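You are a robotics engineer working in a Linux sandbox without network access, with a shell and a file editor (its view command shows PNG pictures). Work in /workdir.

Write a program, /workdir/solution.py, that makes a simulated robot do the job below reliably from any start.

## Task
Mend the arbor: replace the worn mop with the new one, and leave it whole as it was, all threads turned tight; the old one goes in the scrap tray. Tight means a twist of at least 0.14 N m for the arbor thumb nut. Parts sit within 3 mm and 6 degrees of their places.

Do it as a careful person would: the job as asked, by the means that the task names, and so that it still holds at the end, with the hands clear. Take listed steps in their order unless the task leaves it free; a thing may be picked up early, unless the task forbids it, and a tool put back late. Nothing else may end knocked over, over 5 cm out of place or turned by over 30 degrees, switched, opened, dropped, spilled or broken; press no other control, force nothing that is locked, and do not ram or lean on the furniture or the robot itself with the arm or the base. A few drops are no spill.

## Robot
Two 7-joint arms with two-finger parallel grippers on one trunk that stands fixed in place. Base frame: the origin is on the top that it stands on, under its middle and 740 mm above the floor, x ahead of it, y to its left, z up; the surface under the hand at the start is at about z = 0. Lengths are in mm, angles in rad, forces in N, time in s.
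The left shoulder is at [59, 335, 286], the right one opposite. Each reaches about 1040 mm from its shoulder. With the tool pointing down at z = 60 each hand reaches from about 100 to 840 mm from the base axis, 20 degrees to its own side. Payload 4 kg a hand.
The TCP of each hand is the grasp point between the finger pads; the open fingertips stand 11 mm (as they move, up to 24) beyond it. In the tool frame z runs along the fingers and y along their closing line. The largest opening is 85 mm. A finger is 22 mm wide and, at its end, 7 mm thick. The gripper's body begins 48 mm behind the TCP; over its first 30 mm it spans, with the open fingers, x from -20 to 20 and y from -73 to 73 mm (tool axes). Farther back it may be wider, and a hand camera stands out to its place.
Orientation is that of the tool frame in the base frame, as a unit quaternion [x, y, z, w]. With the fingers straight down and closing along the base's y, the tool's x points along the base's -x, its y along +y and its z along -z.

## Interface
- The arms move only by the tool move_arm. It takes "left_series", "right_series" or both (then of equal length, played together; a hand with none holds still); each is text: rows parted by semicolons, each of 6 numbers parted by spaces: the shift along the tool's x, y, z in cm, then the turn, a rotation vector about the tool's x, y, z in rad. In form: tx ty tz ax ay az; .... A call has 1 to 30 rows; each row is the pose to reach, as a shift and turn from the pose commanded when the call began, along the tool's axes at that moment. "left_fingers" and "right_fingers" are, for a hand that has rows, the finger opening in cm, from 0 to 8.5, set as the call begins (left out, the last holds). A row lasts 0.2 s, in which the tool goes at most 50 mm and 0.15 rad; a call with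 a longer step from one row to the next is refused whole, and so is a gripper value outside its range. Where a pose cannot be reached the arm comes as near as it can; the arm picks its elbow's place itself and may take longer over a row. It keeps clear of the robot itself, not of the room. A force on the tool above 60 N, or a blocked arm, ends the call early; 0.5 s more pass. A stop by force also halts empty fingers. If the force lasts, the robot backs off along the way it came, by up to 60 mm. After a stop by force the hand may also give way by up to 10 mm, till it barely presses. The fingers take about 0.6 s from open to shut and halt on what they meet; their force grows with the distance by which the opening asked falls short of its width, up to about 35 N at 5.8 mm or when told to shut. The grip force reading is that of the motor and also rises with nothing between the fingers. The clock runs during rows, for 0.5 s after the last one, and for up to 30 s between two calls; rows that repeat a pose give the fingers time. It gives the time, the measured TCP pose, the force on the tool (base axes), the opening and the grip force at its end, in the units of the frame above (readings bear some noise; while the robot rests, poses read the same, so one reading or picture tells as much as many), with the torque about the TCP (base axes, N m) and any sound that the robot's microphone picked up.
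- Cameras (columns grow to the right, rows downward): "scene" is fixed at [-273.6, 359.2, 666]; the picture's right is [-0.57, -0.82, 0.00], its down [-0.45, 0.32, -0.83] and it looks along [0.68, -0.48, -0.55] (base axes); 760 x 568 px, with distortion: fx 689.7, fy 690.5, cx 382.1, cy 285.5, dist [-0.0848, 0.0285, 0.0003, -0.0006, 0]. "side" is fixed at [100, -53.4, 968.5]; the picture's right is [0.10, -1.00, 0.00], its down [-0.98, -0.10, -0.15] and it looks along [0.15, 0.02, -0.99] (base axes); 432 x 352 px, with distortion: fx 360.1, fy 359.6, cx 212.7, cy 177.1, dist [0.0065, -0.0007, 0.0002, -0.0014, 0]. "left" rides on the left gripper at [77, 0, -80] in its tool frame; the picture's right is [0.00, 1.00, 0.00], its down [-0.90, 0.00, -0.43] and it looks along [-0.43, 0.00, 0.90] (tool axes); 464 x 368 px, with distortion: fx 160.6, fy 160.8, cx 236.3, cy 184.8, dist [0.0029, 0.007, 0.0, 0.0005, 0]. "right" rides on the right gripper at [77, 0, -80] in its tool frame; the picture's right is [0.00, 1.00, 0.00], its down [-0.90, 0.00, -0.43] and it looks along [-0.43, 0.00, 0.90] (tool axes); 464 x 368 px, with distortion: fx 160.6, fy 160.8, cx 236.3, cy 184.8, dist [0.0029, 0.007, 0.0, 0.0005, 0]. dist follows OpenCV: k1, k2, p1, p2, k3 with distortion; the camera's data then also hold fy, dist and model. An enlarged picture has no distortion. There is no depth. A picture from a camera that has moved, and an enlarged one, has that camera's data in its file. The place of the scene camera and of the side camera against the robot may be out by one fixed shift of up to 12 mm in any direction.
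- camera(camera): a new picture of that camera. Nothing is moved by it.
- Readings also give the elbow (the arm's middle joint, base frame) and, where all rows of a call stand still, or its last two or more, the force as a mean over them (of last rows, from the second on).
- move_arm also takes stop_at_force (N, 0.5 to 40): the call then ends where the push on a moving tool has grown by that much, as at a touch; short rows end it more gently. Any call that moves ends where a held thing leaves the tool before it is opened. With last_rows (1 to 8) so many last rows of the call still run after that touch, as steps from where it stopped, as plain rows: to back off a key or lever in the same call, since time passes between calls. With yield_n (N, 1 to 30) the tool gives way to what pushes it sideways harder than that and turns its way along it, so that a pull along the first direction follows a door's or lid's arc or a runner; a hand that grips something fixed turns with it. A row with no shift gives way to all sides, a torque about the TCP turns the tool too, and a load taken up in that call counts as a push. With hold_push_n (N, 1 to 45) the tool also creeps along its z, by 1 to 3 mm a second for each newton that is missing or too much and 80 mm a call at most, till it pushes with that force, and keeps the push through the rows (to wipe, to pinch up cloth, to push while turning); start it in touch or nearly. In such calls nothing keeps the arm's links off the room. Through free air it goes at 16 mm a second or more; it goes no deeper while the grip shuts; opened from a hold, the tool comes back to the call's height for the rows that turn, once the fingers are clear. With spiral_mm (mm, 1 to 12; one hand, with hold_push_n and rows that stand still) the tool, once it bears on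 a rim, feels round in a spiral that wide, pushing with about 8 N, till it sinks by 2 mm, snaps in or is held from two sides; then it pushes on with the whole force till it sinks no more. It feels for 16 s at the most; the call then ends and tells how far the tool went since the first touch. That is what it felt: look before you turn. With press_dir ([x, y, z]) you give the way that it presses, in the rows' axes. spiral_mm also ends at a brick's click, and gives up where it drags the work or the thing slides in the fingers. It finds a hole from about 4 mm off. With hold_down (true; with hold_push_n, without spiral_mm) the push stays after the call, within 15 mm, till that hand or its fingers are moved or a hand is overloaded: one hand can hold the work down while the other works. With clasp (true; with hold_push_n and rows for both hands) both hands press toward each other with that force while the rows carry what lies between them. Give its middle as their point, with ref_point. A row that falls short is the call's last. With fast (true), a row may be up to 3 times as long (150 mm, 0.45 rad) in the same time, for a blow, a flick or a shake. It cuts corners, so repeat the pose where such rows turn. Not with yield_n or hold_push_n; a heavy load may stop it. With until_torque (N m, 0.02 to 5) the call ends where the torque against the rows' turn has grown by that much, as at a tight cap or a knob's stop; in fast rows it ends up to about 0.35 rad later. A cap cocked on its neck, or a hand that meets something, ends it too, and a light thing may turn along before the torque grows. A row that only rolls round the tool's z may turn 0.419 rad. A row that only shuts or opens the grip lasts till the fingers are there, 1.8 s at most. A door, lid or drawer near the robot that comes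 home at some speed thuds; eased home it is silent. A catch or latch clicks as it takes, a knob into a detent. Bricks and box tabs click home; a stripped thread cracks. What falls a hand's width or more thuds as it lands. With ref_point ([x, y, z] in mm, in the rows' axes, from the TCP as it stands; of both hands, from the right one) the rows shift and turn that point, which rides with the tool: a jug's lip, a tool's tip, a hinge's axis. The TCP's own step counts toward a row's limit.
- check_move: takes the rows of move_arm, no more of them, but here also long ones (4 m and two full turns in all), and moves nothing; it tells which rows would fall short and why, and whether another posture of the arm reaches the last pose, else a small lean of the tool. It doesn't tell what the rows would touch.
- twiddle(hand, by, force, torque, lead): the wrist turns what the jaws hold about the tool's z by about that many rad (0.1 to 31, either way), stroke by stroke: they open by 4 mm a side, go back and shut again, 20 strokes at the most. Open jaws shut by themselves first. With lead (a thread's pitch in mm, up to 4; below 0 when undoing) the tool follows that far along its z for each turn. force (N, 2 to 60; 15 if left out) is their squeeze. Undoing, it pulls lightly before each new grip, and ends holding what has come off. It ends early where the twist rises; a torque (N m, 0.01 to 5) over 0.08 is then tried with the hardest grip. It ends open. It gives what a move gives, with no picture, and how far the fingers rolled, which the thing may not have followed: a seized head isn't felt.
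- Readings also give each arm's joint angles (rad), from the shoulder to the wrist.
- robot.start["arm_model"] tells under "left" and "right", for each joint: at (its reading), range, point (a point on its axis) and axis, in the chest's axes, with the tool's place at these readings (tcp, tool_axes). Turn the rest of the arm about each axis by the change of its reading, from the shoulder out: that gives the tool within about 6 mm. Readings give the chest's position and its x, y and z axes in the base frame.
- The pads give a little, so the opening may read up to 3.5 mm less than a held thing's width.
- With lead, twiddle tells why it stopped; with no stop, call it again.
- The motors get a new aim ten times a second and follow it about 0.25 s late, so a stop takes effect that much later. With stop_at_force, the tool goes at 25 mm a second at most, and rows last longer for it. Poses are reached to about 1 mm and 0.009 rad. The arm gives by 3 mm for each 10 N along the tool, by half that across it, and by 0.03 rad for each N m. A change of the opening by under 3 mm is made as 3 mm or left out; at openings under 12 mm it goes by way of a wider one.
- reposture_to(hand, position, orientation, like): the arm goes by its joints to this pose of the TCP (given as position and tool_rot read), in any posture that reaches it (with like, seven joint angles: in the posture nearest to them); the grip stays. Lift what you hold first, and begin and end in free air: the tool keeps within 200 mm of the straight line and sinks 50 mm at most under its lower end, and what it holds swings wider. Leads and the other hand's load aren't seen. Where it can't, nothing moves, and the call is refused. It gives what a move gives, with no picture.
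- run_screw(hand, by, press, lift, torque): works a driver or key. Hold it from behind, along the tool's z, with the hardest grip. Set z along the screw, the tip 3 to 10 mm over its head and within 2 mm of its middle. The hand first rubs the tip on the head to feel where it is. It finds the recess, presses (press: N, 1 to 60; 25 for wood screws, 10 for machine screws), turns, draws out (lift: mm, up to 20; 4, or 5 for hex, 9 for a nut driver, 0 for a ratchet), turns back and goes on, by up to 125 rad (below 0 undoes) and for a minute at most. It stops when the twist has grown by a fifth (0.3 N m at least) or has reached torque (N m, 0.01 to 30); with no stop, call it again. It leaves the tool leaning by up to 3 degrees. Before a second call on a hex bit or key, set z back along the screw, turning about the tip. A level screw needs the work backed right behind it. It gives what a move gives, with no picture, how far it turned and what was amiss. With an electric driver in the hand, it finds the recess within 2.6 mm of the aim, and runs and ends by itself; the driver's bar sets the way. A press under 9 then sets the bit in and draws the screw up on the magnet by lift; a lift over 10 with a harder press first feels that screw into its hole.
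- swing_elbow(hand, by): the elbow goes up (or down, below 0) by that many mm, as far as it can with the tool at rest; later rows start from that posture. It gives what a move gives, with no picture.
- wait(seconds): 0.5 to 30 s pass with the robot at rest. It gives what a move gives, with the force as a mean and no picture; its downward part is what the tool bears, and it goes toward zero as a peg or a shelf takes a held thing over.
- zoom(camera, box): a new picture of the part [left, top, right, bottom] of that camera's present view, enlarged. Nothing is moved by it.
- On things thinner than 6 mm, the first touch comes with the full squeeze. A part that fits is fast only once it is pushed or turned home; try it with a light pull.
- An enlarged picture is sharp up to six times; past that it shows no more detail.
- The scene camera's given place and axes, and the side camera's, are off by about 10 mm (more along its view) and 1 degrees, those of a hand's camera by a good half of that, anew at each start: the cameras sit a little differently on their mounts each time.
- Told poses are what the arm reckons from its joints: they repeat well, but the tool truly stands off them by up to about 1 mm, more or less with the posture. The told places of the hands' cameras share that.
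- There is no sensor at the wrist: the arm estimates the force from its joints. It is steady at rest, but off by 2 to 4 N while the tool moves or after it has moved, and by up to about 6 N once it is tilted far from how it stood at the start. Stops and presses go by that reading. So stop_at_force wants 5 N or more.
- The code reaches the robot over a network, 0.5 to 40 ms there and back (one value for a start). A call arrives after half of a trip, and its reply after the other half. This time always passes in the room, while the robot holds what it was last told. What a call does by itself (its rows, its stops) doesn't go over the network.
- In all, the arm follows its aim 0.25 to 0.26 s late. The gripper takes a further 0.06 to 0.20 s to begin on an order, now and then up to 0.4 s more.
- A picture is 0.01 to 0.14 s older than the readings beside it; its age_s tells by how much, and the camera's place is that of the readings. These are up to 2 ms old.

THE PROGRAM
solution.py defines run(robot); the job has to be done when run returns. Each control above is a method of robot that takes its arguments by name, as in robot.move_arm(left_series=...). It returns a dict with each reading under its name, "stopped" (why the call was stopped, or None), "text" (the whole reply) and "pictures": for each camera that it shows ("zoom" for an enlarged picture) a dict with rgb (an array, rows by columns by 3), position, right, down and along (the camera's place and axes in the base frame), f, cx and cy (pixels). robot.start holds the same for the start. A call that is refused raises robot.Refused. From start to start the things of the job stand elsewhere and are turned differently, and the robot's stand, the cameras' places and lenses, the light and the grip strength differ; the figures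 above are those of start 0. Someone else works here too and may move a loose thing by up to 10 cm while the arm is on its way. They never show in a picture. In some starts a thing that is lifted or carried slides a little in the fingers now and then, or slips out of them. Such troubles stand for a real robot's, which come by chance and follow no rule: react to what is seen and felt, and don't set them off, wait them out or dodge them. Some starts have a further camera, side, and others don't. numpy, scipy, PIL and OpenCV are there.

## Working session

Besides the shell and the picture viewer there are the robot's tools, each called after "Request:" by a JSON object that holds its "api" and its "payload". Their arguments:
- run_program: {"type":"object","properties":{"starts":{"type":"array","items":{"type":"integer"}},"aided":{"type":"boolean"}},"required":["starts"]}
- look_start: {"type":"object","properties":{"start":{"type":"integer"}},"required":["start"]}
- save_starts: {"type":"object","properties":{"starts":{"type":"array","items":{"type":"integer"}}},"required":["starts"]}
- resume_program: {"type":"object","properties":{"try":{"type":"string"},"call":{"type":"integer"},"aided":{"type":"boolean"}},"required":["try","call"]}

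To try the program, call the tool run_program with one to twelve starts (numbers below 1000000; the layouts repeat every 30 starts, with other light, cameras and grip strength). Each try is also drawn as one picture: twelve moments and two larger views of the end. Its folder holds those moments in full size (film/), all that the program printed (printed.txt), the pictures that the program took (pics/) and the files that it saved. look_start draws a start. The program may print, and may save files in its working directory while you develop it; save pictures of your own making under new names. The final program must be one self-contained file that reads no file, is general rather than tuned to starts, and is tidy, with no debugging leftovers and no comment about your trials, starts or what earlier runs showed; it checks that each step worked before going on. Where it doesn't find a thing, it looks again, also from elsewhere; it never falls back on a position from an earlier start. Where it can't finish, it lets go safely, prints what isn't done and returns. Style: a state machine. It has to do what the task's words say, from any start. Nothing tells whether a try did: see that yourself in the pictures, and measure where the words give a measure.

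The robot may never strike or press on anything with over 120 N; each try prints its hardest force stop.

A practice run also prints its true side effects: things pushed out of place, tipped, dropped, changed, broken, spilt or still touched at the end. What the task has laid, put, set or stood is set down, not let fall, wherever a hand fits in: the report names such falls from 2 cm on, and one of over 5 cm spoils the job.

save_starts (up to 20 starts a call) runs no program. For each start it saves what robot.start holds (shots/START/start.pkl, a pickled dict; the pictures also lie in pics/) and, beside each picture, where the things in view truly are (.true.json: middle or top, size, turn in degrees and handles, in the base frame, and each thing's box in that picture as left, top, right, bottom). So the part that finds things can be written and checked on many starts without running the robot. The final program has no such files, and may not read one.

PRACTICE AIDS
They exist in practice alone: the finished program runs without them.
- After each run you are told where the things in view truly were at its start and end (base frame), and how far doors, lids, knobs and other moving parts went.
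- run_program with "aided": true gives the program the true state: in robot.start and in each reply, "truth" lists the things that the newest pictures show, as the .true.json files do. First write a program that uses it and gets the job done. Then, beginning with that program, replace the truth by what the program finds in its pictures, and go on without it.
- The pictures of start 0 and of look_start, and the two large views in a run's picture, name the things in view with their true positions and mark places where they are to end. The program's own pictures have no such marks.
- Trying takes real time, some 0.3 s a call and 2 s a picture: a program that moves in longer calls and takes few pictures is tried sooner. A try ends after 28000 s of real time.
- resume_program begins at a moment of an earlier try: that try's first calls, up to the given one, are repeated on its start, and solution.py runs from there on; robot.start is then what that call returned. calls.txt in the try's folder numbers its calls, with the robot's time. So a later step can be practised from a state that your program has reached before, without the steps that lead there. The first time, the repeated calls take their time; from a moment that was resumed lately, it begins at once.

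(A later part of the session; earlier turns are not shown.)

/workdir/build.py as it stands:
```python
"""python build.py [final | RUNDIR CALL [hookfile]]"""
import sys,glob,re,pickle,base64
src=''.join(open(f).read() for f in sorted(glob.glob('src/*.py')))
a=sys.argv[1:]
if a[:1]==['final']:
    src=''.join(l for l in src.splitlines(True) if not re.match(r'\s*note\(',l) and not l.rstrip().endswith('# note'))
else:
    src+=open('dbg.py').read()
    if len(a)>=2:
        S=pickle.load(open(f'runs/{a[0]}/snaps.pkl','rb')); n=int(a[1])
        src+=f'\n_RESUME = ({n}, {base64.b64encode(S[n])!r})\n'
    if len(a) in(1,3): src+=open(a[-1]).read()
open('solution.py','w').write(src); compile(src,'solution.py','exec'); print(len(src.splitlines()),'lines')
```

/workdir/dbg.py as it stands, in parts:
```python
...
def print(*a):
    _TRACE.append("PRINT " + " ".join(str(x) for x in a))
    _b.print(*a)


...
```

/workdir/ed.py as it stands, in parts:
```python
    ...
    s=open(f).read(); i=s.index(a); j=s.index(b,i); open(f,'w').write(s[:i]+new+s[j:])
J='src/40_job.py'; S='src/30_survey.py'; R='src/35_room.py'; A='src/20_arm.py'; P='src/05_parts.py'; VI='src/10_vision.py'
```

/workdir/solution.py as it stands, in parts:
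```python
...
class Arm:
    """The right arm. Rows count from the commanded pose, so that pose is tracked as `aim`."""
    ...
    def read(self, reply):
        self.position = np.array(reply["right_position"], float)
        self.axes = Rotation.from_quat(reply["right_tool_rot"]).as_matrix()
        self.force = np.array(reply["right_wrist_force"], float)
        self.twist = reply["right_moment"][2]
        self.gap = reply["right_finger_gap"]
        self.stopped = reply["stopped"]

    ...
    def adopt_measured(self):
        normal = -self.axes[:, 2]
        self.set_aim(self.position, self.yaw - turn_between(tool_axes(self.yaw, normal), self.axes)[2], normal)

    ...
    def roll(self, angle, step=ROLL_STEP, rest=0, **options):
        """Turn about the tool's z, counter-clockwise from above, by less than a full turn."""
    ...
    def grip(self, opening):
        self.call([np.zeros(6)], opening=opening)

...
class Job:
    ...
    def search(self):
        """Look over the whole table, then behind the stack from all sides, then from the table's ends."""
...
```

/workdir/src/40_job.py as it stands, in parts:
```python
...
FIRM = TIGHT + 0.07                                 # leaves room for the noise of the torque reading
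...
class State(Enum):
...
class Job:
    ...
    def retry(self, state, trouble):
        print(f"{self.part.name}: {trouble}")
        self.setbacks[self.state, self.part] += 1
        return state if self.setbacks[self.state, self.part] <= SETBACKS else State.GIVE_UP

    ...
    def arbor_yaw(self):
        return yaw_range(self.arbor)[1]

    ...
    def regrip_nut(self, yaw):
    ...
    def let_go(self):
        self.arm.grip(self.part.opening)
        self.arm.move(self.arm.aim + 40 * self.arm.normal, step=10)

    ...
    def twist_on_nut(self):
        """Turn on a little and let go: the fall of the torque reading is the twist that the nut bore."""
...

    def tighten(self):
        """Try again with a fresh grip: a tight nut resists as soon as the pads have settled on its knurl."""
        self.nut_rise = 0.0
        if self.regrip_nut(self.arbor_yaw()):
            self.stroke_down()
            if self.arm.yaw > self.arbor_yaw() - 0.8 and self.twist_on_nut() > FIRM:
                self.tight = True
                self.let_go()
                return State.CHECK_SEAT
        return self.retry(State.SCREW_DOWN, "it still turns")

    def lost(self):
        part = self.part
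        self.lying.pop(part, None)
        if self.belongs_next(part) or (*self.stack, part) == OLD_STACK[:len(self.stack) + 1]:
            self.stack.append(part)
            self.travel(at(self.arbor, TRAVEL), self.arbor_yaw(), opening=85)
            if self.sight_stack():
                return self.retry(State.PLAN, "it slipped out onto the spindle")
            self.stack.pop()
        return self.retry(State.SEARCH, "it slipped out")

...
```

```bash
cd /workdir && grep -n "NOTE twist" runs/033_start28/trace.txt | head -3; n=$(grep -n "NOTE twist" runs/033_start28/trace.txt | sed -n 2p | cut -d: -f1); sed -n "$((n-6)),\$p" runs/033_start28/trace.txt | grep -v picture | sed -E 's/ j7.*j3 \S+//; s/STOP.*commanded[^[]*/STOP /; s/lean \S+ //; s/\[\(.nut., \[[^]]*\], /nut /' | cut -c1-170 | head -95
```

```text
446:    NOTE twist 0.01 1.85
460:    NOTE twist 0.55 0.00
470:    NOTE twist 0.13 0.00
  #313 t561.4 move  [327.4, 9.3, 155.8] yaw 26.9 F [-0.6, 0.6, 0.0] Mz 0.15 gap 44.0 0.0   
  #314 t563.0 grip {'right_fingers': 0.0} [327.3, 9.5, 155.9] yaw 26.9 F [-1.1, 1.6, 0.0] Mz 0.11 gap 29.5 35.1   
  #315 t568.8 roll {'until_torque': 0.22} [327.2, 9.3, 155.4] yaw 128.6 F [-2.8, 1.0, -0.4] Mz 0.1 gap 29.2 34.9 STOP 
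  #316 t570.1 roll  [327.2, 9.4, 155.4] yaw 126.4 F [-2.4, 0.3, -1.3] Mz 0.7 gap 29.2 35.1   
  #317 t571.1 grip {'right_fingers': 4.4} [328.0, 8.5, 155.2] yaw 125.4 F [-0.8, 0.1, -0.4] Mz 0.15 gap 44.5 0.0   
  #318 t572.0 roll  [328.0, 8.6, 155.2] yaw 125.4 F [-0.8, 0.2, -0.3] Mz 0.15 gap 44.5 0.0   
    NOTE twist 0.55 0.00
STATE TIGHTEN thumb nut after 318
  #319 t572.8 grip {'right_fingers': 4.4} [328.0, 8.6, 155.2] yaw 125.4 F [-0.7, 0.0, -0.4] Mz 0.15 gap 44.5 0.1   
  #320 t578.1 roll  [327.3, 9.0, 155.5] yaw 27.1 F [-0.4, 2.2, -2.2] Mz 0.04 gap 44.5 0.1   
  #321 t579.0 move  [327.3, 9.2, 154.2] yaw 27.0 F [-0.3, 1.6, -0.3] Mz 0.04 gap 44.5 0.0   
  #322 t580.0 grip {'right_fingers': 0.0} [327.2, 9.5, 154.3] yaw 27.1 F [-1.4, 3.8, -0.2] Mz 0.11 gap 30.0 34.5   
  #323 t580.8 roll {'until_torque': 0.22} [327.5, 9.6, 153.7] yaw 24.2 F [-1.5, 3.9, -1.2] Mz -0.28 gap 29.2 34.8 STOP 
  #324 t582.9 roll  [327.0, 9.5, 153.4] yaw 21.5 F [-0.1, 1.9, -1.1] Mz 0.2 gap 29.2 34.9   
  #325 t584.6 grip {'right_fingers': 4.4} [327.1, 9.6, 153.9] yaw 21.5 F [-0.5, 0.6, -0.9] Mz 0.08 gap 44.0 0.0   
  #326 t585.5 roll  [327.3, 9.5, 154.1] yaw 21.5 F [-0.6, 0.6, -0.8] Mz 0.07 gap 44.0 0.1   
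    NOTE twist 0.13 0.00
PRINT thumb nut: it still turns
STATE SCREW_DOWN thumb nut after 326
  #327 t586.3 grip {'right_fingers': 4.4} [327.3, 9.5, 154.1] yaw 21.5 F [-0.5, 0.5, -1.0] Mz 0.08 gap 44.0 0.1   
  #328 t587.2 roll  [327.3, 9.5, 154.1] yaw 21.5 F [-0.7, 0.5, -0.8] Mz 0.08 gap 44.0 0.2   
  #329 t588.2 move  [327.3, 9.5, 154.1] yaw 21.5 F [-0.6, 0.4, -0.9] Mz 0.08 gap 44.0 0.1   
  #330 t589.8 grip {'right_fingers': 0.0} [327.3, 9.3, 154.1] yaw 21.1 F [-2.2, 0.2, -0.1] Mz 0.15 gap 29.2 33.9   
  #331 t590.9 roll {'until_torque': 0.22} [327.3, 9.3, 153.7] yaw 10.3 F [-1.7, 0.2, -1.9] Mz -0.02 gap 29.2 34.0 STOP 
  #332 t592.2 roll  [327.3, 9.3, 153.7] yaw 8.1 F [-0.8, -0.4, -2.6] Mz 0.53 gap 29.2 34.4   
  #333 t593.2 grip {'right_fingers': 4.4} [327.4, 9.3, 153.7] yaw 7.2 F [-2.5, -0.1, -1.1] Mz 0.06 gap 44.0 0.0   
  #334 t594.1 roll  [327.4, 9.3, 153.7] yaw 7.2 F [-2.4, -0.1, -1.3] Mz 0.07 gap 44.0 0.0   
    NOTE twist 0.46 0.00
STATE TIGHTEN thumb nut after 334
  #335 t594.9 grip {'right_fingers': 4.4} [327.3, 9.3, 153.7] yaw 7.2 F [-2.5, -0.1, -1.3] Mz 0.07 gap 44.0 0.0   
  #336 t596.0 roll  [327.3, 9.4, 153.9] yaw 27.8 F [-2.9, 0.2, -0.9] Mz 0.15 gap 44.0 0.0   
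  #337 t596.9 move  [327.3, 9.5, 153.9] yaw 27.7 F [-2.8, 0.0, -0.8] Mz 0.14 gap 44.0 0.0   
  #338 t597.9 grip {'right_fingers': 0.0} [327.2, 9.8, 155.2] yaw 27.2 F [-2.3, 0.9, 1.4] Mz 0.14 gap 30.0 35.0   
  #339 t598.7 roll {'until_torque': 0.22} [327.5, 9.9, 155.0] yaw 25.5 F [-1.2, 1.4, -2.3] Mz -0.2 gap 30.0 35.0 STOP 
  #340 t600.0 roll  [327.2, 9.8, 155.0] yaw 22.8 F [-1.5, 1.1, -0.5] Mz 0.26 gap 29.5 34.1   
  #341 t601.0 grip {'right_fingers': 4.4} [327.2, 9.8, 155.0] yaw 22.3 F [-0.9, 0.9, -1.4] Mz 0.12 gap 43.5 0.0   
  #342 t601.9 roll  [327.2, 9.8, 155.0] yaw 22.3 F [-0.8, 0.9, -1.3] Mz 0.12 gap 43.5 0.0   
    NOTE twist 0.14 0.00
PRINT thumb nut: it still turns
STATE SCREW_DOWN thumb nut after 342
  #343 t602.7 grip {'right_fingers': 4.4} [327.2, 9.8, 155.0] yaw 22.3 F [-1.1, 1.0, -1.2] Mz 0.12 gap 43.5 0.0   
  #344 t603.6 roll  [327.2, 9.8, 155.0] yaw 22.3 F [-1.2, 0.8, -1.2] Mz 0.12 gap 43.5 0.0   
  #345 t604.6 move  [327.2, 9.8, 155.0] yaw 22.3 F [-0.9, 1.1, -1.3] Mz 0.11 gap 43.5 0.2   
  #346 t606.2 grip {'right_fingers': 0.0} [327.2, 9.8, 155.0] yaw 22.3 F [-1.0, 0.9, -1.1] Mz 0.11 gap 29.5 34.7   
  #347 t607.3 roll {'until_torque': 0.22} [327.3, 9.7, 155.0] yaw 9.2 F [0.1, 1.0, -1.4] Mz -0.1 gap 29.2 35.1 STOP 
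  #348 t608.6 roll  [327.1, 9.7, 154.9] yaw 7.0 F [-1.7, -0.9, -2.5] Mz 0.49 gap 29.2 34.6   
  #349 t609.8 grip {'right_fingers': 4.4} [327.0, 9.7, 154.9] yaw 6.0 F [-2.3, -1.6, -2.3] Mz -0.06 gap 44.5 0.0   
  #350 t610.7 roll  [327.1, 9.7, 154.9] yaw 6.0 F [-2.3, -1.5, -2.4] Mz -0.06 gap 44.5 0.1   
    NOTE twist 0.55 0.00
STATE TIGHTEN thumb nut after 350
  #351 t611.5 grip {'right_fingers': 4.4} [327.1, 9.7, 154.9] yaw 6.0 F [-2.4, -1.5, -2.1] Mz -0.05 gap 44.5 0.1   
  #352 t612.6 roll  [327.0, 9.7, 154.9] yaw 27.5 F [-1.0, -0.2, -1.0] Mz 0.12 gap 44.5 0.2   
  #353 t613.5 move  [327.0, 9.7, 155.0] yaw 27.4 F [-0.7, -0.2, -0.8] Mz 0.12 gap 44.5 0.1   
  #354 t614.7 grip {'right_fingers': 0.0} [327.2, 9.8, 155.1] yaw 27.3 F [0.3, 2.8, 1.3] Mz -0.03 gap 30.0 34.5   
  #355 t615.6 roll {'until_torque': 0.22} [326.9, 9.7, 155.1] yaw 17.5 F [-1.8, 0.7, -2.1] Mz -0.19 gap 28.8 34.6 STOP 
  #356 t617.0 roll  [326.9, 9.7, 155.1] yaw 15.2 F [-0.5, -0.5, -1.2] Mz 0.18 gap 28.8 34.9   
  #357 t618.1 grip {'right_fingers': 4.4} [326.9, 9.7, 155.0] yaw 14.7 F [-0.3, -0.3, -0.3] Mz -0.03 gap 44.5 0.1   
  #358 t619.1 roll  [326.9, 9.7, 155.0] yaw 14.7 F [-0.2, -0.5, -0.3] Mz -0.03 gap 44.5 0.0   
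    NOTE twist 0.21 0.00
PRINT thumb nut: it still turns
STATE SCREW_DOWN thumb nut after 358
  #359 t619.8 grip {'right_fingers': 4.4} [326.9, 9.7, 155.0] yaw 14.7 F [-0.2, -0.3, -0.4] Mz -0.01 gap 44.5 0.0   
  #360 t620.8 roll  [326.9, 9.7, 155.0] yaw 14.7 F [-0.3, -0.3, -0.4] Mz -0.03 gap 44.5 0.0   
  #361 t621.7 move  [326.9, 9.7, 155.0] yaw 14.3 F [-0.9, 0.3, 0.3] Mz 0.11 gap 44.5 0.2   
  #362 t623.4 grip {'right_fingers': 0.0} [327.4, 9.8, 155.1] yaw 14.3 F [3.3, -0.5, -0.5] Mz 0.06 gap 29.2 34.3   
  #363 t624.3 roll {'until_torque': 0.22} [326.9, 9.7, 155.0] yaw 6.8 F [-1.3, 0.3, -0.1] Mz 0.15 gap 29.2 34.5 STOP 
  #364 t625.6 roll  [326.8, 9.7, 155.0] yaw 4.2 F [-0.1, 1.5, 0.3] Mz 0.59 gap 29.5 34.6   
  #365 t626.8 grip {'right_fingers': 4.4} [326.8, 9.7, 155.0] yaw 3.2 F [-1.5, 1.0, 0.5] Mz 0.01 gap 44.5 0.1   
  #366 t627.7 roll  [326.8, 9.7, 155.0] yaw 3.2 F [-1.5, 1.0, 0.6] Mz 0.01 gap 44.5 0.1   
    NOTE twist 0.58 0.00
STATE TIGHTEN thumb nut after 366
  #367 t628.5 grip {'right_fingers': 4.4} [326.8, 9.7, 155.0] yaw 3.2 F [-1.4, 1.0, 0.7] Mz 0.0 gap 44.5 0.0   
  #368 t629.8 roll  [327.1, 9.4, 155.1] yaw 27.2 F [-0.2, 1.1, -0.1] Mz 0.17 gap 44.5 0.0   
  #369 t630.8 move  [327.1, 9.5, 155.2] yaw 27.1 F [-0.2, 0.9, -0.3] Mz 0.17 gap 44.5 0.0   
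  #370 t632.4 grip {'right_fingers': 0.0} [327.0, 9.7, 155.3] yaw 27.1 F [-0.4, 0.8, 0.3] Mz 0.11 gap 30.0 34.8   
  #371 t633.2 roll {'until_torque': 0.22} [327.0, 9.7, 155.3] yaw 25.7 F [-1.8, 1.8, -0.2] Mz -0.18 gap 29.5 35.2 STOP 
  #372 t634.6 roll  [326.9, 9.7, 155.3] yaw 22.5 F [-2.7, -0.6, 0.3] Mz -0.01 gap 29.2 34.8   
  #373 t635.5 grip {'right_fingers': 4.4} [326.9, 9.7, 155.2] yaw 22.5 F [-2.8, -0.2, 0.1] Mz -0.05 gap 44.5 0.0   
  #374 t636.5 roll  [326.9, 9.7, 155.3] yaw 22.5 F [-2.7, -0.3, 0.2] Mz -0.06 gap 44.5 0.1   
    NOTE twist 0.05 0.00
PRINT thumb nut: it still turns
STATE SCREW_DOWN thumb nut after 374
  #375 t637.2 grip {'right_fingers': 4.4} [326.9, 9.7, 155.3] yaw 22.5 F [-2.7, -0.3, 0.3] Mz -0.06 gap 44.5 0.1   
  #376 t638.1 roll  [326.9, 9.7, 155.3] yaw 22.5 F [-2.9, -0.2, 0.2] Mz -0.05 gap 44.5 0.1   
  #377 t639.1 move  [326.9, 9.7, 155.3] yaw 22.5 F [-2.8, -0.3, 0.5] Mz -0.04 gap 44.5 0.1   
  #378 t640.2 grip {'right_fingers': 0.0} [326.9, 9.7, 155.3] yaw 22.5 F [-2.8, -0.2, 0.3] Mz -0.06 gap 29.2 35.5   
  #379 t641.1 roll {'until_torque': 0.22} [327.0, 9.7, 155.3] yaw 18.2 F [-0.8, 0.1, -1.4] Mz -0.28 gap 29.2 34.4 STOP 
  #380 t642.4 roll  [326.9, 9.7, 155.3] yaw 15.6 F [-0.6, -2.0, -1.8] Mz 0.13 gap 28.8 34.8   
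  #381 t643.6 grip {'right_fingers': 4.4} [326.9, 9.7, 155.2] yaw 15.1 F [-0.6, -1.8, -2.0] Mz -0.09 gap 44.5 0.1   
  #382 t644.5 roll  [326.9, 9.7, 155.3] yaw 15.1 F [-0.6, -1.8, -2.0] Mz -0.09 gap 44.5 0.0   
    NOTE twist 0.22 0.00
STATE TIGHTEN thumb nut after 382
  #383 t645.3 grip {'right_fingers': 4.4} [326.9, 9.7, 155.2] yaw 15.1 F [-0.5, -1.9, -1.9] Mz -0.09 gap 44.5 0.1   
  #384 t646.4 roll  [326.9, 9.6, 155.2] yaw 27.5 F [0.5, 0.5, -1.2] Mz 0.01 gap 44.5 0.1   
  #385 t647.4 move  [326.8, 9.7, 155.2] yaw 27.5 F [0.4, 0.8, -1.4] Mz 0.01 gap 44.5 0.1   
```

```bash
cd /workdir && cat > x1.py <<'E'

def nut_of(r):
    t = [t for t in r.get("truth") or [] if t["name"] == "arbor thumb nut"]
    return t[0]["yaw"] if t else None

class Tap:
    def __init__(self, robot): self.r = robot; self.last = robot.start
    def move_arm(self, **k):
        self.last = self.r.move_arm(**k); return self.last

def run(robot):
    tap = Tap(robot)
    arm = Arm.__new__(Arm); arm.robot = tap; arm.load = None
    arm.read(robot.start)
    arm.yaw = math.atan2(-arm.axes[1, 0], -arm.axes[0, 0]); arm.adopt_measured()
    def show(tag):
        M = arm.axes
        print(tag, "yaw %.1f" % math.degrees(math.atan2(-M[1, 0], -M[0, 0])), "Mz", arm.twist, "gap", arm.gap, tap.last["right_finger_force"], "nut", nut_of(tap.last), "STOP" if arm.stopped else "")
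    arm.roll(0.0, rest=1); show("begin")
    for i in range(40):
        n = nut_of(tap.last)
        if n is not None and 9 < n < 42: break
        arm.roll(-0.3, rest=2); show("coarse")
    for i in range(45):
        arm.roll(-0.04, rest=2); show("fine")
    arm.grip(44); arm.roll(0.0, rest=1); show("open")
E
python build.py final >/dev/null && cat x1.py >> solution.py
```

```text
(no output)
```

Request:
{"api": "resume_program", "payload": {"try": "039_start413", "call": 357, "aided": true}}

```text
start 413: the program ran to its end; ended at 722 s after 61 calls; force stops 0; side effects: none; picture: runs/040_start413/film.png
truly, at the start (base frame, mm): polishing arbor middle [263.0, 10.0, 70.0], turned -110.0 degrees; felt wheel middle [263.0, 10.0, 72.0], turned -110.0 degrees; new mop middle [410.0, 220.0, 7.0], turned 54.0 degrees; arbor flange middle [263.0, 10.0, 108.0], turned -110.0 degrees; arbor collar middle [263.0, 10.0, 120.0], turned -110.0 degrees; arbor thumb nut middle [263.0, 10.0, 136.0], turned -110.0 degrees; worn mop middle [263.0, 10.0, 97.0], turned -110.0 degrees; scrap top [313.0, -178.0, 4.0], turned -71.0 degrees; scrap tray middle [313.0, -178.0, 14.0], turned -71.0 degrees; arbor leaflet middle [605.0, 38.0, 133.0], turned -87.0 degrees; mop peg board middle [235.0, 292.0, 10.0], turned -80.0 degrees
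truly, at the end (base frame, mm): polishing arbor middle [263.0, 10.0, 70.0], turned -110.0 degrees; felt wheel middle [263.0, 10.0, 72.0], turned -110.0 degrees; new mop middle [262.0, 11.0, 97.0], turned 39.0 degrees; arbor flange middle [263.0, 11.0, 108.0], turned -109.0 degrees; arbor collar middle [262.0, 10.0, 120.0], turned -112.0 degrees; arbor thumb nut middle [263.0, 10.0, 136.0], turned 2.0 degrees; worn mop middle [313.0, -178.0, 11.0], turned -144.0 degrees; scrap top [313.0, -178.0, 4.0], turned -71.0 degrees; scrap tray middle [313.0, -178.0, 14.0], turned -71.0 degrees; duster middle [318.0, 549.0, 23.0], its own corners [[354.0, 573.0, 1.0], [297.0, 632.0, 1.0], [340.0, 638.0, 28.0], [269.0, 469.0, 1.0]], 18% lying open; mop peg board middle [235.0, 292.0, 10.0], turned -80.0 degrees; arbor leaflet middle [605.0, 38.0, 133.0], turned -87.0 degrees
e yaw -68.8 Mz 0.06 gap 29.5 37.1 nut 148.0 
coarse yaw -85.9 Mz 0.08 gap 29.5 37.2 nut 131.0 
coarse yaw -103.2 Mz 0.15 gap 29.5 36.9 nut 114.0 
coarse yaw -120.1 Mz 0.03 gap 29.5 37.0 nut 97.0 
coarse yaw -137.4 Mz 0.04 gap 29.5 37.0 nut 80.0 
coarse yaw -155.0 Mz 0.11 gap 29.5 36.9 nut 62.0 
coarse yaw -171.7 Mz 0.25 gap 29.5 37.1 nut 46.0 
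coarse yaw 170.8 Mz 0.12 gap 29.5 36.3 nut 28.0 
fine yaw 168.9 Mz 0.26 gap 29.5 36.4 nut 26.0 
fine yaw 166.3 Mz 0.2 gap 29.5 37.0 nut 24.0 
fine yaw 164.1 Mz 0.19 gap 29.5 37.1 nut 22.0 
fine yaw 161.6 Mz 0.05 gap 29.5 37.2 nut 22.0 
fine yaw 159.5 Mz -0.02 gap 29.3 36.7 nut 22.0 
fine yaw 157.0 Mz 0.08 gap 29.3 36.7 nut 20.0 
fine yaw 155.1 Mz 0.08 gap 29.3 37.0 nut 18.0 
fine yaw 152.8 Mz 0.2 gap 29.3 36.9 nut 16.0 
fine yaw 150.6 Mz 0.2 gap 29.3 36.9 nut 14.0 
fine yaw 148.4 Mz 0.3 gap 29.3 36.6 nut 12.0 
fine yaw 146.3 Mz 0.29 gap 28.8 36.8 nut 11.0 
fine yaw 143.6 Mz 0.36 gap 28.8 37.0 nut 8.0 
fine yaw 141.6 Mz 0.31 gap 28.8 36.8 nut 6.0 
fine yaw 139.0 Mz 0.3 gap 28.8 36.9 nut 4.0 
fine yaw 137.1 Mz 0.35 gap 28.8 36.8 nut 2.0 
fine yaw 134.8 Mz 0.47 gap 29.3 36.9 nut 2.0 
fine yaw 133.1 Mz 0.57 gap 29.3 37.4 nut 2.0 
fine yaw 130.3 Mz 0.53 gap 29.5 37.3 nut 2.0 
fine yaw 127.9 Mz 0.46 gap 29.5 36.2 nut 2.0 
fine yaw 125.5 Mz 0.54 gap 30.0 36.9 nut 2.0 
fine yaw 123.5 Mz 0.46 gap 30.0 37.4 nut 2.0 
fine yaw 121.1 Mz 0.42 gap 30.0 36.6 nut 2.0 
fine yaw 118.7 Mz 0.37 gap 30.0 36.6 nut 2.0 
fine yaw 116.0 Mz 0.31 gap 29.5 36.6 nut 2.0 
fine yaw 113.8 Mz 0.25 gap 29.5 37.1 nut 2.0 
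fine yaw 111.3 Mz 0.07 gap 29.3 37.2 nut 2.0 
fine yaw 109.2 Mz 0.2 gap 29.3 37.1 nut 2.0 
fine yaw 107.2 Mz 0.32 gap 28.8 37.1 nut 2.0 
fine yaw 105.0 Mz 0.43 gap 29.3 36.7 nut 2.0 
fine yaw 103.1 Mz 0.54 gap 29.3 36.9 nut 2.0 
fine yaw 100.7 Mz 0.35 gap 29.5 37.2 nut 2.0 
fine yaw 98.2 Mz 0.34 gap 29.5 36.7 nut 2.0 
fine yaw 95.7 Mz 0.36 gap 30.0 36.7 nut 2.0 
fine yaw 93.5 Mz 0.42 gap 30.0 36.9 nut 2.0 
fine yaw 91.1 Mz 0.32 gap 30.0 37.0 nut 2.0 
fine yaw 88.9 Mz 0.34 gap 30.0 37.1 nut 2.0 
fine yaw 86.4 Mz 0.39 gap 29.5 37.0 nut 2.0 
fine yaw 84.0 Mz 0.35 gap 29.5 36.7 nut 2.0 
fine yaw 81.6 Mz 0.2 gap 29.5 36.5 nut 2.0 
fine yaw 79.1 Mz 0.23 gap 29.3 36.8 nut 2.0 
fine yaw 77.7 Mz 0.43 gap 28.8 36.8 nut 2.0 
fine yaw 75.5 Mz 0.48 gap 29.3 37.3 nut 2.0 
fine yaw 73.4 Mz 0.69 gap 29.3 36.9 nut 2.0 
fine yaw 70.7 Mz 0.48 gap 29.5 36.7 nut 2.0 
fine yaw 68.5 Mz 0.52 gap 29.5 37.4 nut 2.0 
open yaw 67.8 Mz 0.13 gap 43.7 0.0 nut 2.0
```

```bash
cd /workdir && grep -il "crack" runs/*/trace.txt | head; grep -ho "\['[a-z]*sound[^]]*\]" runs/*/trace.txt | sort | uniq -c | sort -rn | head -5; for r in 029_start105 023_start29 029_start118 023_start21; do echo $r; grep -n "STATE TIGHTEN\|STATE CHECK_SEAT thumb" runs/$r/trace.txt; grep -A5 "STATE TIGHTEN" runs/$r/trace.txt | grep "'right_fingers': 0.0" | cut -c1-150; done
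cat > x2.py <<'E'

def nut_of(r):
    return [t["yaw"] for n in ("arbor thumb nut", "polishing arbor") for t in r.get("truth") or [] if t["name"] == n]

class Tap:
    def __init__(self, robot): self.r = robot; self.last = robot.start
    def move_arm(self, **k):
        self.last = self.r.move_arm(**k)
        extra = [l for l in self.last["text"].split("\n") if not l.startswith(("time", "left_", "right_", "chest", "left joints", "right joints", "stopped"))]
        if extra: print(extra)
        return self.last

def run(robot):
    tap = Tap(robot)
    arm = Arm.__new__(Arm); arm.robot = tap; arm.load = None
    arm.read(robot.start)
    arm.yaw = math.atan2(-arm.axes[1, 0], -arm.axes[0, 0]); arm.adopt_measured()
    arm.grip(44); arm.roll(0.0, rest=1); print("open", arm.twist, nut_of(tap.last))
    arm.grip(0); print("grip", tap.last["right_finger_force"], arm.gap)
    for k in range(2):
        out = []
        for i in range(20):
            arm.roll(-0.04, rest=2); out.append(arm.twist)
        print(out, nut_of(tap.last))
    arm.roll(-0.8, step=0.05); print("swept", arm.twist, nut_of(tap.last))
    arm.grip(44); arm.roll(0.0, rest=1); print("open", arm.twist, nut_of(tap.last))
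    r = robot.twiddle(hand="right", by=2, force=60, torque=1.5, lead=1.25)
    print(r["text"][-330:], nut_of(r))
E
python build.py final >/dev/null && cat x2.py >> solution.py
```

```text
029_start105
517:STATE TIGHTEN thumb nut after 337
529:STATE CHECK_SEAT thumb nut after 347
  #341 t597.0 grip {'right_fingers': 0.0} [177.7, -46.6, 154.7] yaw 42.6 lean 0.2 F [0.2, -3.5, 1.0] Mz -0.05 gap 30.0 43.5 j7 2.339 E [178, -269, 685
023_start29
479:STATE TIGHTEN thumb nut after 344
491:STATE CHECK_SEAT thumb nut after 354
  #348 t616.4 grip {'right_fingers': 0.0} [371.9, 31.1, 154.0] yaw 25.0 lean 0.5 F [0.0, 0.4, 1.2] Mz 0.1 gap 29.7 43.9 j7 2.525 E [249, -202, 639] j3
029_start118
523:STATE TIGHTEN thumb nut after 352
535:STATE CHECK_SEAT thumb nut after 362
  #356 t645.8 grip {'right_fingers': 0.0} [327.6, 9.1, 154.7] yaw 27.7 lean 0.2 F [-1.0, -0.8, 0.6] Mz -0.1 gap 29.9 28.7 j7 2.541 E [219, -214, 658] 
023_start21
417:STATE TIGHTEN thumb nut after 303
429:STATE CHECK_SEAT thumb nut after 313
  #307 t557.1 grip {'right_fingers': 0.0} [347.0, 73.0, 155.0] yaw 30.1 lean 0.3 F [0.6, 0.6, -0.4] Mz 0.09 gap 29.6 29.2 j7 2.632 E [220, -159, 635] 
```

Request:
{"api": "resume_program", "payload": {"try": "029_start105", "call": 341, "aided": true}}

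```text
start 105: the program ran to its end; ended at 658 s after 47 calls; force stops 0; side effects: none; picture: runs/041_start105/film.png
truly, at the start (base frame, mm): polishing arbor middle [178.0, -46.0, 70.0], turned -74.0 degrees; felt wheel middle [178.0, -46.0, 72.0], turned -74.0 degrees; new mop middle [361.0, 248.0, 17.0], turned 87.0 degrees; arbor flange middle [178.0, -46.0, 108.0], turned -74.0 degrees; arbor collar middle [178.0, -46.0, 120.0], turned -74.0 degrees; arbor thumb nut middle [178.0, -46.0, 136.0], turned -74.0 degrees; worn mop middle [178.0, -46.0, 97.0], turned -74.0 degrees; scrap top [313.0, -237.0, 4.0], turned -75.0 degrees; arbor leaflet middle [594.0, -45.0, 133.0], turned -94.0 degrees; scrap tray middle [313.0, -237.0, 14.0], turned -75.0 degrees; mop peg board middle [293.0, 238.0, 10.0], turned -84.0 degrees
truly, at the end (base frame, mm): polishing arbor middle [178.0, -46.0, 70.0], turned -74.0 degrees; felt wheel middle [178.0, -46.0, 72.0], turned -74.0 degrees; new mop middle [178.0, -46.0, 97.0], turned 96.0 degrees; arbor flange middle [178.0, -46.0, 108.0], turned -64.0 degrees; arbor collar middle [178.0, -46.0, 120.0], turned -71.0 degrees; arbor thumb nut middle [178.0, -46.0, 136.0], turned 41.0 degrees; worn mop middle [314.0, -237.0, 11.0], turned -121.0 degrees; scrap top [313.0, -237.0, 4.0], turned -75.0 degrees; scrap tray middle [313.0, -237.0, 14.0], turned -75.0 degrees; duster middle [318.0, 499.0, 23.0], its own corners [[354.0, 523.0, 1.0], [297.0, 582.0, 1.0], [340.0, 588.0, 28.0], [269.0, 419.0, 1.0]], 18% lying open; mop peg board middle [293.0, 238.0, 10.0], turned -84.0 degrees; arbor leaflet middle [594.0, -45.0, 133.0], turned -94.0 degrees
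open -0.04 [46.0, -74.0]
grip 44.2 30.0
[0.22, 0.2, 0.35, 0.24, 0.26, 0.15, 0.32, 0.51, 0.64, 0.76, 0.58, 0.54, 0.44, 0.3, 0.23, 0.21, 0.03, 0.16, 0.08, 0.26] [41.0, -74.0]
[0.38, 0.54, 0.73, 0.51, 0.58, 0.53, 0.56, 0.46, 0.35, 0.23, 0.08, 0.02, 0.19, 0.37, 0.58, 0.71, 0.56, 0.56, 0.54, 0.42] [41.0, -74.0]
swept 0.45 [41.0, -74.0]
open 0.02 [41.0, -74.0]
42, -2.28]
right_moment: [0.4, -0.21, -0.05]
right_finger_gap: 44.0
right_finger_force: 0.1
right_joint angles: [1.171, 0.229, 0.002, 2.175, -0.007, 0.74, -1.679]
right_elbow: [102.1, -243.9, 696.1]
chest position: [0.1, -0.0, 285.5]
chest axes: [[1.0, 0.0, 0.0], [0.0, 1.0, 0.0], [0.0, 0.0, 1.0]]
fingers rolled: 2.007
strokes: 2 [41.0, -74.0]
```

Request:
{"api": "resume_program", "payload": {"try": "029_start118", "call": 356, "aided": true}}

```text
start 118: the program ran to its end; ended at 708 s after 47 calls; force stops 0; side effects: none; picture: runs/042_start118/film.png
truly, at the start (base frame, mm): polishing arbor middle [327.0, 9.0, 70.0], turned -116.0 degrees; felt wheel middle [327.0, 9.0, 72.0], turned -116.0 degrees; new mop middle [405.0, 210.0, 7.0], turned -122.0 degrees; arbor flange middle [327.0, 9.0, 108.0], turned -116.0 degrees; arbor collar middle [327.0, 9.0, 120.0], turned -116.0 degrees; arbor thumb nut middle [327.0, 9.0, 136.0], turned -116.0 degrees; worn mop middle [327.0, 9.0, 97.0], turned -116.0 degrees; scrap top [315.0, -169.0, 4.0], turned -90.0 degrees; arbor leaflet middle [577.0, -46.0, 133.0], turned -88.0 degrees; scrap tray middle [315.0, -169.0, 14.0], turned -90.0 degrees; mop peg board middle [270.0, 270.0, 10.0], turned -77.0 degrees
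truly, at the end (base frame, mm): polishing arbor middle [327.0, 9.0, 70.0], turned -116.0 degrees; felt wheel middle [327.0, 9.0, 72.0], turned -116.0 degrees; new mop middle [327.0, 9.0, 97.0], turned -67.0 degrees; arbor flange middle [327.0, 9.0, 108.0], turned -117.0 degrees; arbor collar middle [327.0, 10.0, 120.0], turned -117.0 degrees; arbor thumb nut middle [327.0, 9.0, 136.0], turned -1.0 degrees; worn mop middle [315.0, -168.0, 11.0], turned -143.0 degrees; scrap top [315.0, -169.0, 4.0], turned -90.0 degrees; scrap tray middle [315.0, -169.0, 14.0], turned -90.0 degrees; arbor leaflet middle [577.0, -46.0, 133.0], turned -88.0 degrees; duster middle [318.0, 550.0, 23.0], its own corners [[354.0, 573.0, 1.0], [297.0, 632.0, 1.0], [340.0, 638.0, 28.0], [269.0, 469.0, 1.0]], 18% lying open; mop peg board middle [270.0, 270.0, 10.0], turned -77.0 degrees
open -0.09 [2.0, -116.0]
grip 29.4 29.9
[-0.01, 0.21, 0.02, 0.17, 0.21, 0.17, 0.45, 0.49, 0.28, 0.29, 0.21, 0.27, 0.29, 0.18, 0.18, 0.16, 0.0, 0.17, 0.49, 0.41] [-1.0, -116.0]
[0.42, 0.35, 0.22, 0.3, 0.36, 0.31, 0.19, 0.18, 0.27, 0.07, -0.05, 0.31, 0.28, 0.46, 0.45, 0.42, 0.34, 0.03, 0.2, 0.18] [-1.0, -116.0]
swept 0.54 [-1.0, -116.0]
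open -0.07 [-1.0, -116.0]
48, 1.28]
right_moment: [0.4, -0.06, -0.09]
right_finger_gap: 44.4
right_finger_force: 0.0
right_joint angles: [1.262, 0.487, 0.511, 1.81, -0.293, 0.916, -1.393]
right_elbow: [126.9, -142.1, 656.0]
chest position: [-0.0, -0.1, 285.8]
chest axes: [[1.0, 0.0, 0.0], [0.0, 1.0, 0.0], [0.0, 0.0, 1.0]]
fingers rolled: 2.007
strokes: 2 [-1.0, -116.0]
```

```bash
cd /workdir && grep -n "def tighten" -A12 src/40_job.py && grep -n "def twist_on_nut" -A10 src/40_job.py && python - <<'E'
p='src/40_job.py'
s=open(p).read()
a=s.index('    def tighten(self):'); b=s.index('    def lost(self):')
s=s[:a]+'''    def tighten(self):
        """Turn on past the first resistance, till the nut is home and the pads slip on its knurl.

        The twist rises and falls as they ride over the knurl, so it is then tried at several angles.
        """
        self.nut_rise = 0.0
        if self.regrip_nut(self.arbor_yaw()):
            self.arm.roll(-0.8, step=0.05)
            for _ in range(4):
                if self.twist_on_nut() > FIRM:
                    self.tight = True
                    self.let_go()
                    return State.CHECK_SEAT
                self.arm.grip(0)
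        return self.retry(State.SCREW_DOWN, "it still turns")

'''+s[b:]
open(p,'w').write(s)
E
python build.py final && cp solution.py final_v2.py && diff final_v1.py final_v2.py; python build.py
```

```text
587:    def tighten(self):
588-        """Try again with a fresh grip: a tight nut resists as soon as the pads have settled on its knurl."""
589-        self.nut_rise = 0.0
590-        if self.regrip_nut(self.arbor_yaw()):
591-            self.stroke_down()
592-            if self.arm.yaw > self.arbor_yaw() - 0.8 and self.twist_on_nut() > FIRM:
593-                self.tight = True
594-                self.let_go()
595-                return State.CHECK_SEAT
596-        return self.retry(State.SCREW_DOWN, "it still turns")
597-
598-    def lost(self):
599-        part = self.part
550:    def twist_on_nut(self):
551-        """Turn on a little and let go: the fall of the torque reading is the twist that the nut bore."""
552-        arm = self.arm
553-        arm.roll(-0.15, step=0.04, rest=2)
554-        loaded = arm.twist
555-        arm.grip(NUT.opening)
556-        arm.roll(0.0, rest=1)
557-        note("twist", loaded - arm.twist, self.nut_rise)
558-        return loaded - arm.twist
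559-
560-    def thread_on(self):
1397 lines
1333c1333,1336
<         """Try again with a fresh grip: a tight nut resists as soon as the pads have settled on its knurl."""
---
>         """Turn on past the first resistance, till the nut is home and the pads slip on its knurl.
> 
>         The twist rises and falls as they ride over the knurl, so it is then tried at several angles.
>         """
1336,1340c1339,1345
<             self.stroke_down()
<             if self.arm.yaw > self.arbor_yaw() - 0.8 and self.twist_on_nut() > FIRM:
<                 self.tight = True
<                 self.let_go()
<                 return State.CHECK_SEAT
---
>             self.arm.roll(-0.8, step=0.05)
>             for _ in range(4):
>                 if self.twist_on_nut() > FIRM:
>                     self.tight = True
>                     self.let_go()
>                     return State.CHECK_SEAT
>                 self.arm.grip(0)
1572 lines
```

Request:
{"api": "run_program", "payload": {"starts": [413,418,406,105,118], "aided": true}}

```text
start 413: the program ran to its end; ended at 637 s after 357 calls; force stops 0; side effects: none; picture: runs/043_start413/film.png
truly, at the start (base frame, mm): polishing arbor middle [263.0, 10.0, 70.0], turned -110.0 degrees; felt wheel middle [263.0, 10.0, 72.0], turned -110.0 degrees; new mop middle [410.0, 220.0, 7.0], turned 54.0 degrees; arbor flange middle [263.0, 10.0, 108.0], turned -110.0 degrees; arbor collar middle [263.0, 10.0, 120.0], turned -110.0 degrees; arbor thumb nut middle [263.0, 10.0, 136.0], turned -110.0 degrees; worn mop middle [263.0, 10.0, 97.0], turned -110.0 degrees; scrap top [313.0, -178.0, 4.0], turned -71.0 degrees; scrap tray middle [313.0, -178.0, 14.0], turned -71.0 degrees; arbor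 leaflet middle [605.0, 38.0, 133.0], turned -87.0 degrees; mop peg board middle [235.0, 292.0, 10.0], turned -80.0 degrees
truly, at the end (base frame, mm): polishing arbor middle [263.0, 10.0, 70.0], turned -110.0 degrees; felt wheel middle [263.0, 10.0, 72.0], turned -110.0 degrees; new mop middle [262.0, 11.0, 97.0], turned 89.0 degrees; arbor flange middle [263.0, 11.0, 108.0], turned -109.0 degrees; arbor collar middle [263.0, 10.0, 120.0], turned -112.0 degrees; arbor thumb nut middle [263.0, 10.0, 136.0], turned 2.0 degrees; worn mop middle [313.0, -179.0, 11.0], turned -144.0 degrees; scrap top [313.0, -178.0, 4.0], turned -71.0 degrees; duster middle [318.0, 549.0, 23.0], its own corners [[354.0, 573.0, 1.0], [297.0, 632.0, 1.0], [340.0, 638.0, 28.0], [269.0, 469.0, 1.0]], 18% lying open; scrap tray middle [313.0, -178.0, 14.0], turned -71.0 degrees; arbor leaflet middle [605.0, 38.0, 133.0], turned -87.0 degrees; mop peg board middle [235.0, 292.0, 10.0], turned -80.0 degrees
The arbor is mended and the worn mop lies in the scrap tray.

start 418: the program ran to its end; ended at 644 s after 369 calls; force stops 0; side effects: none; picture: runs/043_start418/film.png
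truly, at the start (base frame, mm): polishing arbor middle [327.0, 9.0, 70.0], turned -116.0 degrees; felt wheel middle [327.0, 9.0, 72.0], turned -116.0 degrees; new mop middle [405.0, 210.0, 7.0], turned -122.0 degrees; arbor flange middle [327.0, 9.0, 108.0], turned -116.0 degrees; arbor collar middle [327.0, 9.0, 120.0], turned -116.0 degrees; arbor thumb nut middle [327.0, 9.0, 136.0], turned -116.0 degrees; worn mop middle [327.0, 9.0, 97.0], turned -116.0 degrees; scrap top [315.0, -169.0, 4.0], turned -90.0 degrees; arbor leaflet middle [577.0, -46.0, 133.0], turned -88.0 degrees; scrap tray middle [315.0, -169.0, 14.0], turned -90.0 degrees; mop peg board middle [270.0, 270.0, 10.0], turned -77.0 degrees
truly, at the end (base frame, mm): polishing arbor middle [327.0, 9.0, 70.0], turned -116.0 degrees; felt wheel middle [327.0, 9.0, 72.0], turned -116.0 degrees; new mop middle [326.0, 10.0, 97.0], turned -94.0 degrees; arbor flange middle [327.0, 9.0, 108.0], turned -116.0 degrees; arbor collar middle [327.0, 9.0, 120.0], turned -117.0 degrees; arbor thumb nut middle [327.0, 9.0, 136.0], turned 92.0 degrees; worn mop middle [314.0, -169.0, 11.0], turned -143.0 degrees; scrap top [315.0, -169.0, 4.0], turned -90.0 degrees; duster middle [318.0, 550.0, 23.0], its own corners [[354.0, 573.0, 1.0], [297.0, 632.0, 1.0], [340.0, 638.0, 28.0], [269.0, 469.0, 1.0]], 18% lying open; scrap tray middle [315.0, -169.0, 14.0], turned -90.0 degrees; arbor leaflet middle [577.0, -46.0, 133.0], turned -88.0 degrees; mop peg board middle [270.0, 270.0, 10.0], turned -77.0 degrees
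thumb nut: not where it was
The arbor is mended and the worn mop lies in the scrap tray.

start 406: the program ran to its end; ended at 668 s after 370 calls; force stops 0; side effects: none; picture: runs/043_start406/film.png
truly, at the start (base frame, mm): polishing arbor middle [214.0, 66.0, 70.0], turned -116.0 degrees; felt wheel middle [214.0, 66.0, 72.0], turned -116.0 degrees; new mop middle [255.0, 242.0, 17.0], turned 89.0 degrees; arbor flange middle [214.0, 66.0, 108.0], turned -116.0 degrees; arbor collar middle [214.0, 66.0, 120.0], turned -116.0 degrees; arbor thumb nut middle [214.0, 66.0, 136.0], turned -116.0 degrees; worn mop middle [214.0, 66.0, 97.0], turned -116.0 degrees; scrap top [260.0, -100.0, 4.0], turned -90.0 degrees; arbor leaflet middle [560.0, 80.0, 133.0], turned -91.0 degrees; scrap tray middle [260.0, -100.0, 14.0], turned -90.0 degrees; duster middle [268.0, 600.0, 23.0], its own corners [[304.0, 623.0, 1.0], [247.0, 682.0, 1.0], [290.0, 688.0, 28.0], [219.0, 519.0, 1.0]], 18% lying open; copper wire spool middle [625.0, 675.0, 24.0], turned 90.0 degrees; mop peg board middle [240.0, 310.0, 10.0], turned -90.0 degrees; brass wire spool middle [610.0, 760.0, 24.0], turned 90.0 degrees
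truly, at the end (base frame, mm): polishing arbor middle [214.0, 67.0, 70.0], turned -116.0 degrees; felt wheel middle [214.0, 67.0, 72.0], turned -116.0 degrees; new mop middle [213.0, 66.0, 97.0], turned 155.0 degrees; arbor flange middle [214.0, 67.0, 108.0], turned -118.0 degrees; arbor collar middle [214.0, 67.0, 120.0], turned -112.0 degrees; arbor thumb nut middle [214.0, 67.0, 136.0], turned -3.0 degrees; worn mop middle [261.0, -101.0, 11.0], turned -160.0 degrees; scrap top [260.0, -100.0, 4.0], turned -90.0 degrees; duster middle [268.0, 600.0, 23.0], its own corners [[304.0, 623.0, 1.0], [247.0, 682.0, 1.0], [290.0, 688.0, 28.0], [219.0, 519.0, 1.0]], 18% lying open; scrap tray middle [260.0, -100.0, 14.0], turned -90.0 degrees; arbor leaflet middle [560.0, 80.0, 133.0], turned -91.0 degrees; mop peg board middle [240.0, 310.0, 10.0], turned -90.0 degrees
The arbor is mended and the worn mop lies in the scrap tray.

start 105: the program ran to its end; ended at 660 s after 381 calls; force stops 0; side effects: none; picture: runs/043_start105/film.png
truly, at the start (base frame, mm): polishing arbor middle [178.0, -46.0, 70.0], turned -74.0 degrees; felt wheel middle [178.0, -46.0, 72.0], turned -74.0 degrees; new mop middle [361.0, 248.0, 17.0], turned 87.0 degrees; arbor flange middle [178.0, -46.0, 108.0], turned -74.0 degrees; arbor collar middle [178.0, -46.0, 120.0], turned -74.0 degrees; arbor thumb nut middle [178.0, -46.0, 136.0], turned -74.0 degrees; worn mop middle [178.0, -46.0, 97.0], turned -74.0 degrees; scrap top [313.0, -237.0, 4.0], turned -75.0 degrees; arbor leaflet middle [594.0, -45.0, 133.0], turned -94.0 degrees; scrap tray middle [313.0, -237.0, 14.0], turned -75.0 degrees; mop peg board middle [293.0, 238.0, 10.0], turned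 -84.0 degrees
truly, at the end (base frame, mm): polishing arbor middle [178.0, -46.0, 70.0], turned -74.0 degrees; felt wheel middle [178.0, -46.0, 72.0], turned -74.0 degrees; new mop middle [179.0, -46.0, 97.0], turned 113.0 degrees; arbor flange middle [179.0, -46.0, 108.0], turned -74.0 degrees; arbor collar middle [178.0, -46.0, 120.0], turned -71.0 degrees; arbor thumb nut middle [178.0, -46.0, 136.0], turned 40.0 degrees; worn mop middle [315.0, -237.0, 11.0], turned -115.0 degrees; scrap top [313.0, -237.0, 4.0], turned -75.0 degrees; duster middle [318.0, 499.0, 23.0], its own corners [[354.0, 523.0, 1.0], [297.0, 582.0, 1.0], [340.0, 588.0, 28.0], [269.0, 419.0, 1.0]], 18% lying open; mop peg board middle [293.0, 238.0, 10.0], turned -84.0 degrees; arbor leaflet middle [594.0, -45.0, 133.0], turned -94.0 degrees; scrap tray middle [313.0, -237.0, 14.0], turned -75.0 degrees
new mop: it slipped out
The arbor is mended and the worn mop lies in the scrap tray.

start 118: the program ran to its end; ended at 621 s after 349 calls; force stops 0; side effects: none; picture: runs/043_start118/film.png
truly, at the start (base frame, mm): polishing arbor middle [327.0, 9.0, 70.0], turned -116.0 degrees; felt wheel middle [327.0, 9.0, 72.0], turned -116.0 degrees; new mop middle [405.0, 210.0, 7.0], turned -122.0 degrees; arbor flange middle [327.0, 9.0, 108.0], turned -116.0 degrees; arbor collar middle [327.0, 9.0, 120.0], turned -116.0 degrees; arbor thumb nut middle [327.0, 9.0, 136.0], turned -116.0 degrees; worn mop middle [327.0, 9.0, 97.0], turned -116.0 degrees; scrap top [315.0, -169.0, 4.0], turned -90.0 degrees; arbor leaflet middle [577.0, -46.0, 133.0], turned -88.0 degrees; scrap tray middle [315.0, -169.0, 14.0], turned -90.0 degrees; mop peg board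 middle [270.0, 270.0, 10.0], turned -77.0 degrees
truly, at the end (base frame, mm): polishing arbor middle [327.0, 9.0, 70.0], turned -116.0 degrees; felt wheel middle [327.0, 9.0, 72.0], turned -116.0 degrees; new mop middle [327.0, 10.0, 97.0], turned -94.0 degrees; arbor flange middle [327.0, 10.0, 108.0], turned -116.0 degrees; arbor collar middle [327.0, 10.0, 120.0], turned -117.0 degrees; arbor thumb nut middle [327.0, 9.0, 136.0], turned -2.0 degrees; worn mop middle [316.0, -168.0, 11.0], turned -143.0 degrees; scrap top [315.0, -169.0, 4.0], turned -90.0 degrees; duster middle [318.0, 550.0, 23.0], its own corners [[354.0, 573.0, 1.0], [297.0, 632.0, 1.0], [340.0, 638.0, 28.0], [269.0, 469.0, 1.0]], 18% lying open; arbor leaflet middle [577.0, -46.0, 133.0], turned -88.0 degrees; scrap tray middle [315.0, -169.0, 14.0], turned -90.0 degrees; mop peg board middle [270.0, 270.0, 10.0], turned -77.0 degrees
The arbor is mended and the worn mop lies in the scrap tray.
```

```bash
cd /workdir && python build.py final && cmp solution.py final_v2.py && for r in 413 418 406 105 118; do echo "== $r"; sed -n '/STATE TIGHTEN/,/STATE CHECK_SEAT/p' runs/043_start$r/trace.txt | python -c "
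import sys,re
o=[]
for l in sys.stdin:
    m=re.search(r\"Mz (\S+) gap (\S+).*'nut', \[[^]]*\], (\S+),\",l)
    if m: o.append(f'{m[3][:-2]}({m[1]})')
    elif 'NOTE twist' in l: o.append('TW='+l.split()[2])
print(' '.join(o))"; done; awk 'length>120' solution.py | wc -l; grep -n "note(\|# note" solution.py | wc -l
```

```text
1397 lines
== 413
2(-0.01) 2(0.1) 2(0.11) 2(-0.07) 2(0.03) 2(0.45) 2(-0.04) 2(-0.03) TW=0.48 2(-0.04)
== 418
92(-0.03) 92(-0.12) 92(-0.12) 92(-0.09) 92(0.62) 92(0.17) 92(-0.17) 92(-0.17) TW=0.34 92(-0.18)
== 406
-3(-0.12) -3(-0.03) -3(0.0) -3(-0.02) -3(0.44) -3(0.14) -3(0.09) -3(0.09) TW=0.05 -3(0.03) -3(0.4) -3(-0.02) -3(-0.02) TW=0.42 -3(-0.02)
== 105
40(0.07) 40(-0.03) 40(-0.03) 40(-0.02) 40(0.21) 40(0.48) 40(-0.13) 40(-0.13) TW=0.61 40(-0.13)
== 118
4(-0.05) 4(0.0) 4(-0.02) 4(-0.01) -2(0.46) -2(0.14) -2(0.06) -2(0.05) TW=0.09 -2(0.06) -2(0.3) -2(0.12) -2(0.13) TW=0.17 -2(0.12) -2(0.11) -2(0.07) -2(0.07) TW=0.04 -2(0.05) -2(0.43) -2(0.03) -2(0.02) TW=0.41 -2(0.03)
0
0
```

```bash
cd /workdir && python - <<'E'
p='src/40_job.py'
s=open(p).read()
old="""            self.arm.roll(-0.8, step=0.05)
            for _ in range(4):"""
assert s.count(old)==1
open(p,'w').write(s.replace(old,old.replace("range(4)","range(6)")))
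E
python build.py final && cp solution.py final_v2.py && grep -n "def tighten" -A16 solution.py
```

```text
1397 lines
1332:    def tighten(self):
1333-        """Turn on past the first resistance, till the nut is home and the pads slip on its knurl.
1334-
1335-        The twist rises and falls as they ride over the knurl, so it is then tried at several angles.
1336-        """
1337-        self.nut_rise = 0.0
1338-        if self.regrip_nut(self.arbor_yaw()):
1339-            self.arm.roll(-0.8, step=0.05)
1340-            for _ in range(6):
1341-                if self.twist_on_nut() > FIRM:
1342-                    self.tight = True
1343-                    self.let_go()
1344-                    return State.CHECK_SEAT
1345-                self.arm.grip(0)
1346-        return self.retry(State.SCREW_DOWN, "it still turns")
1347-
1348-    def lost(self):
```

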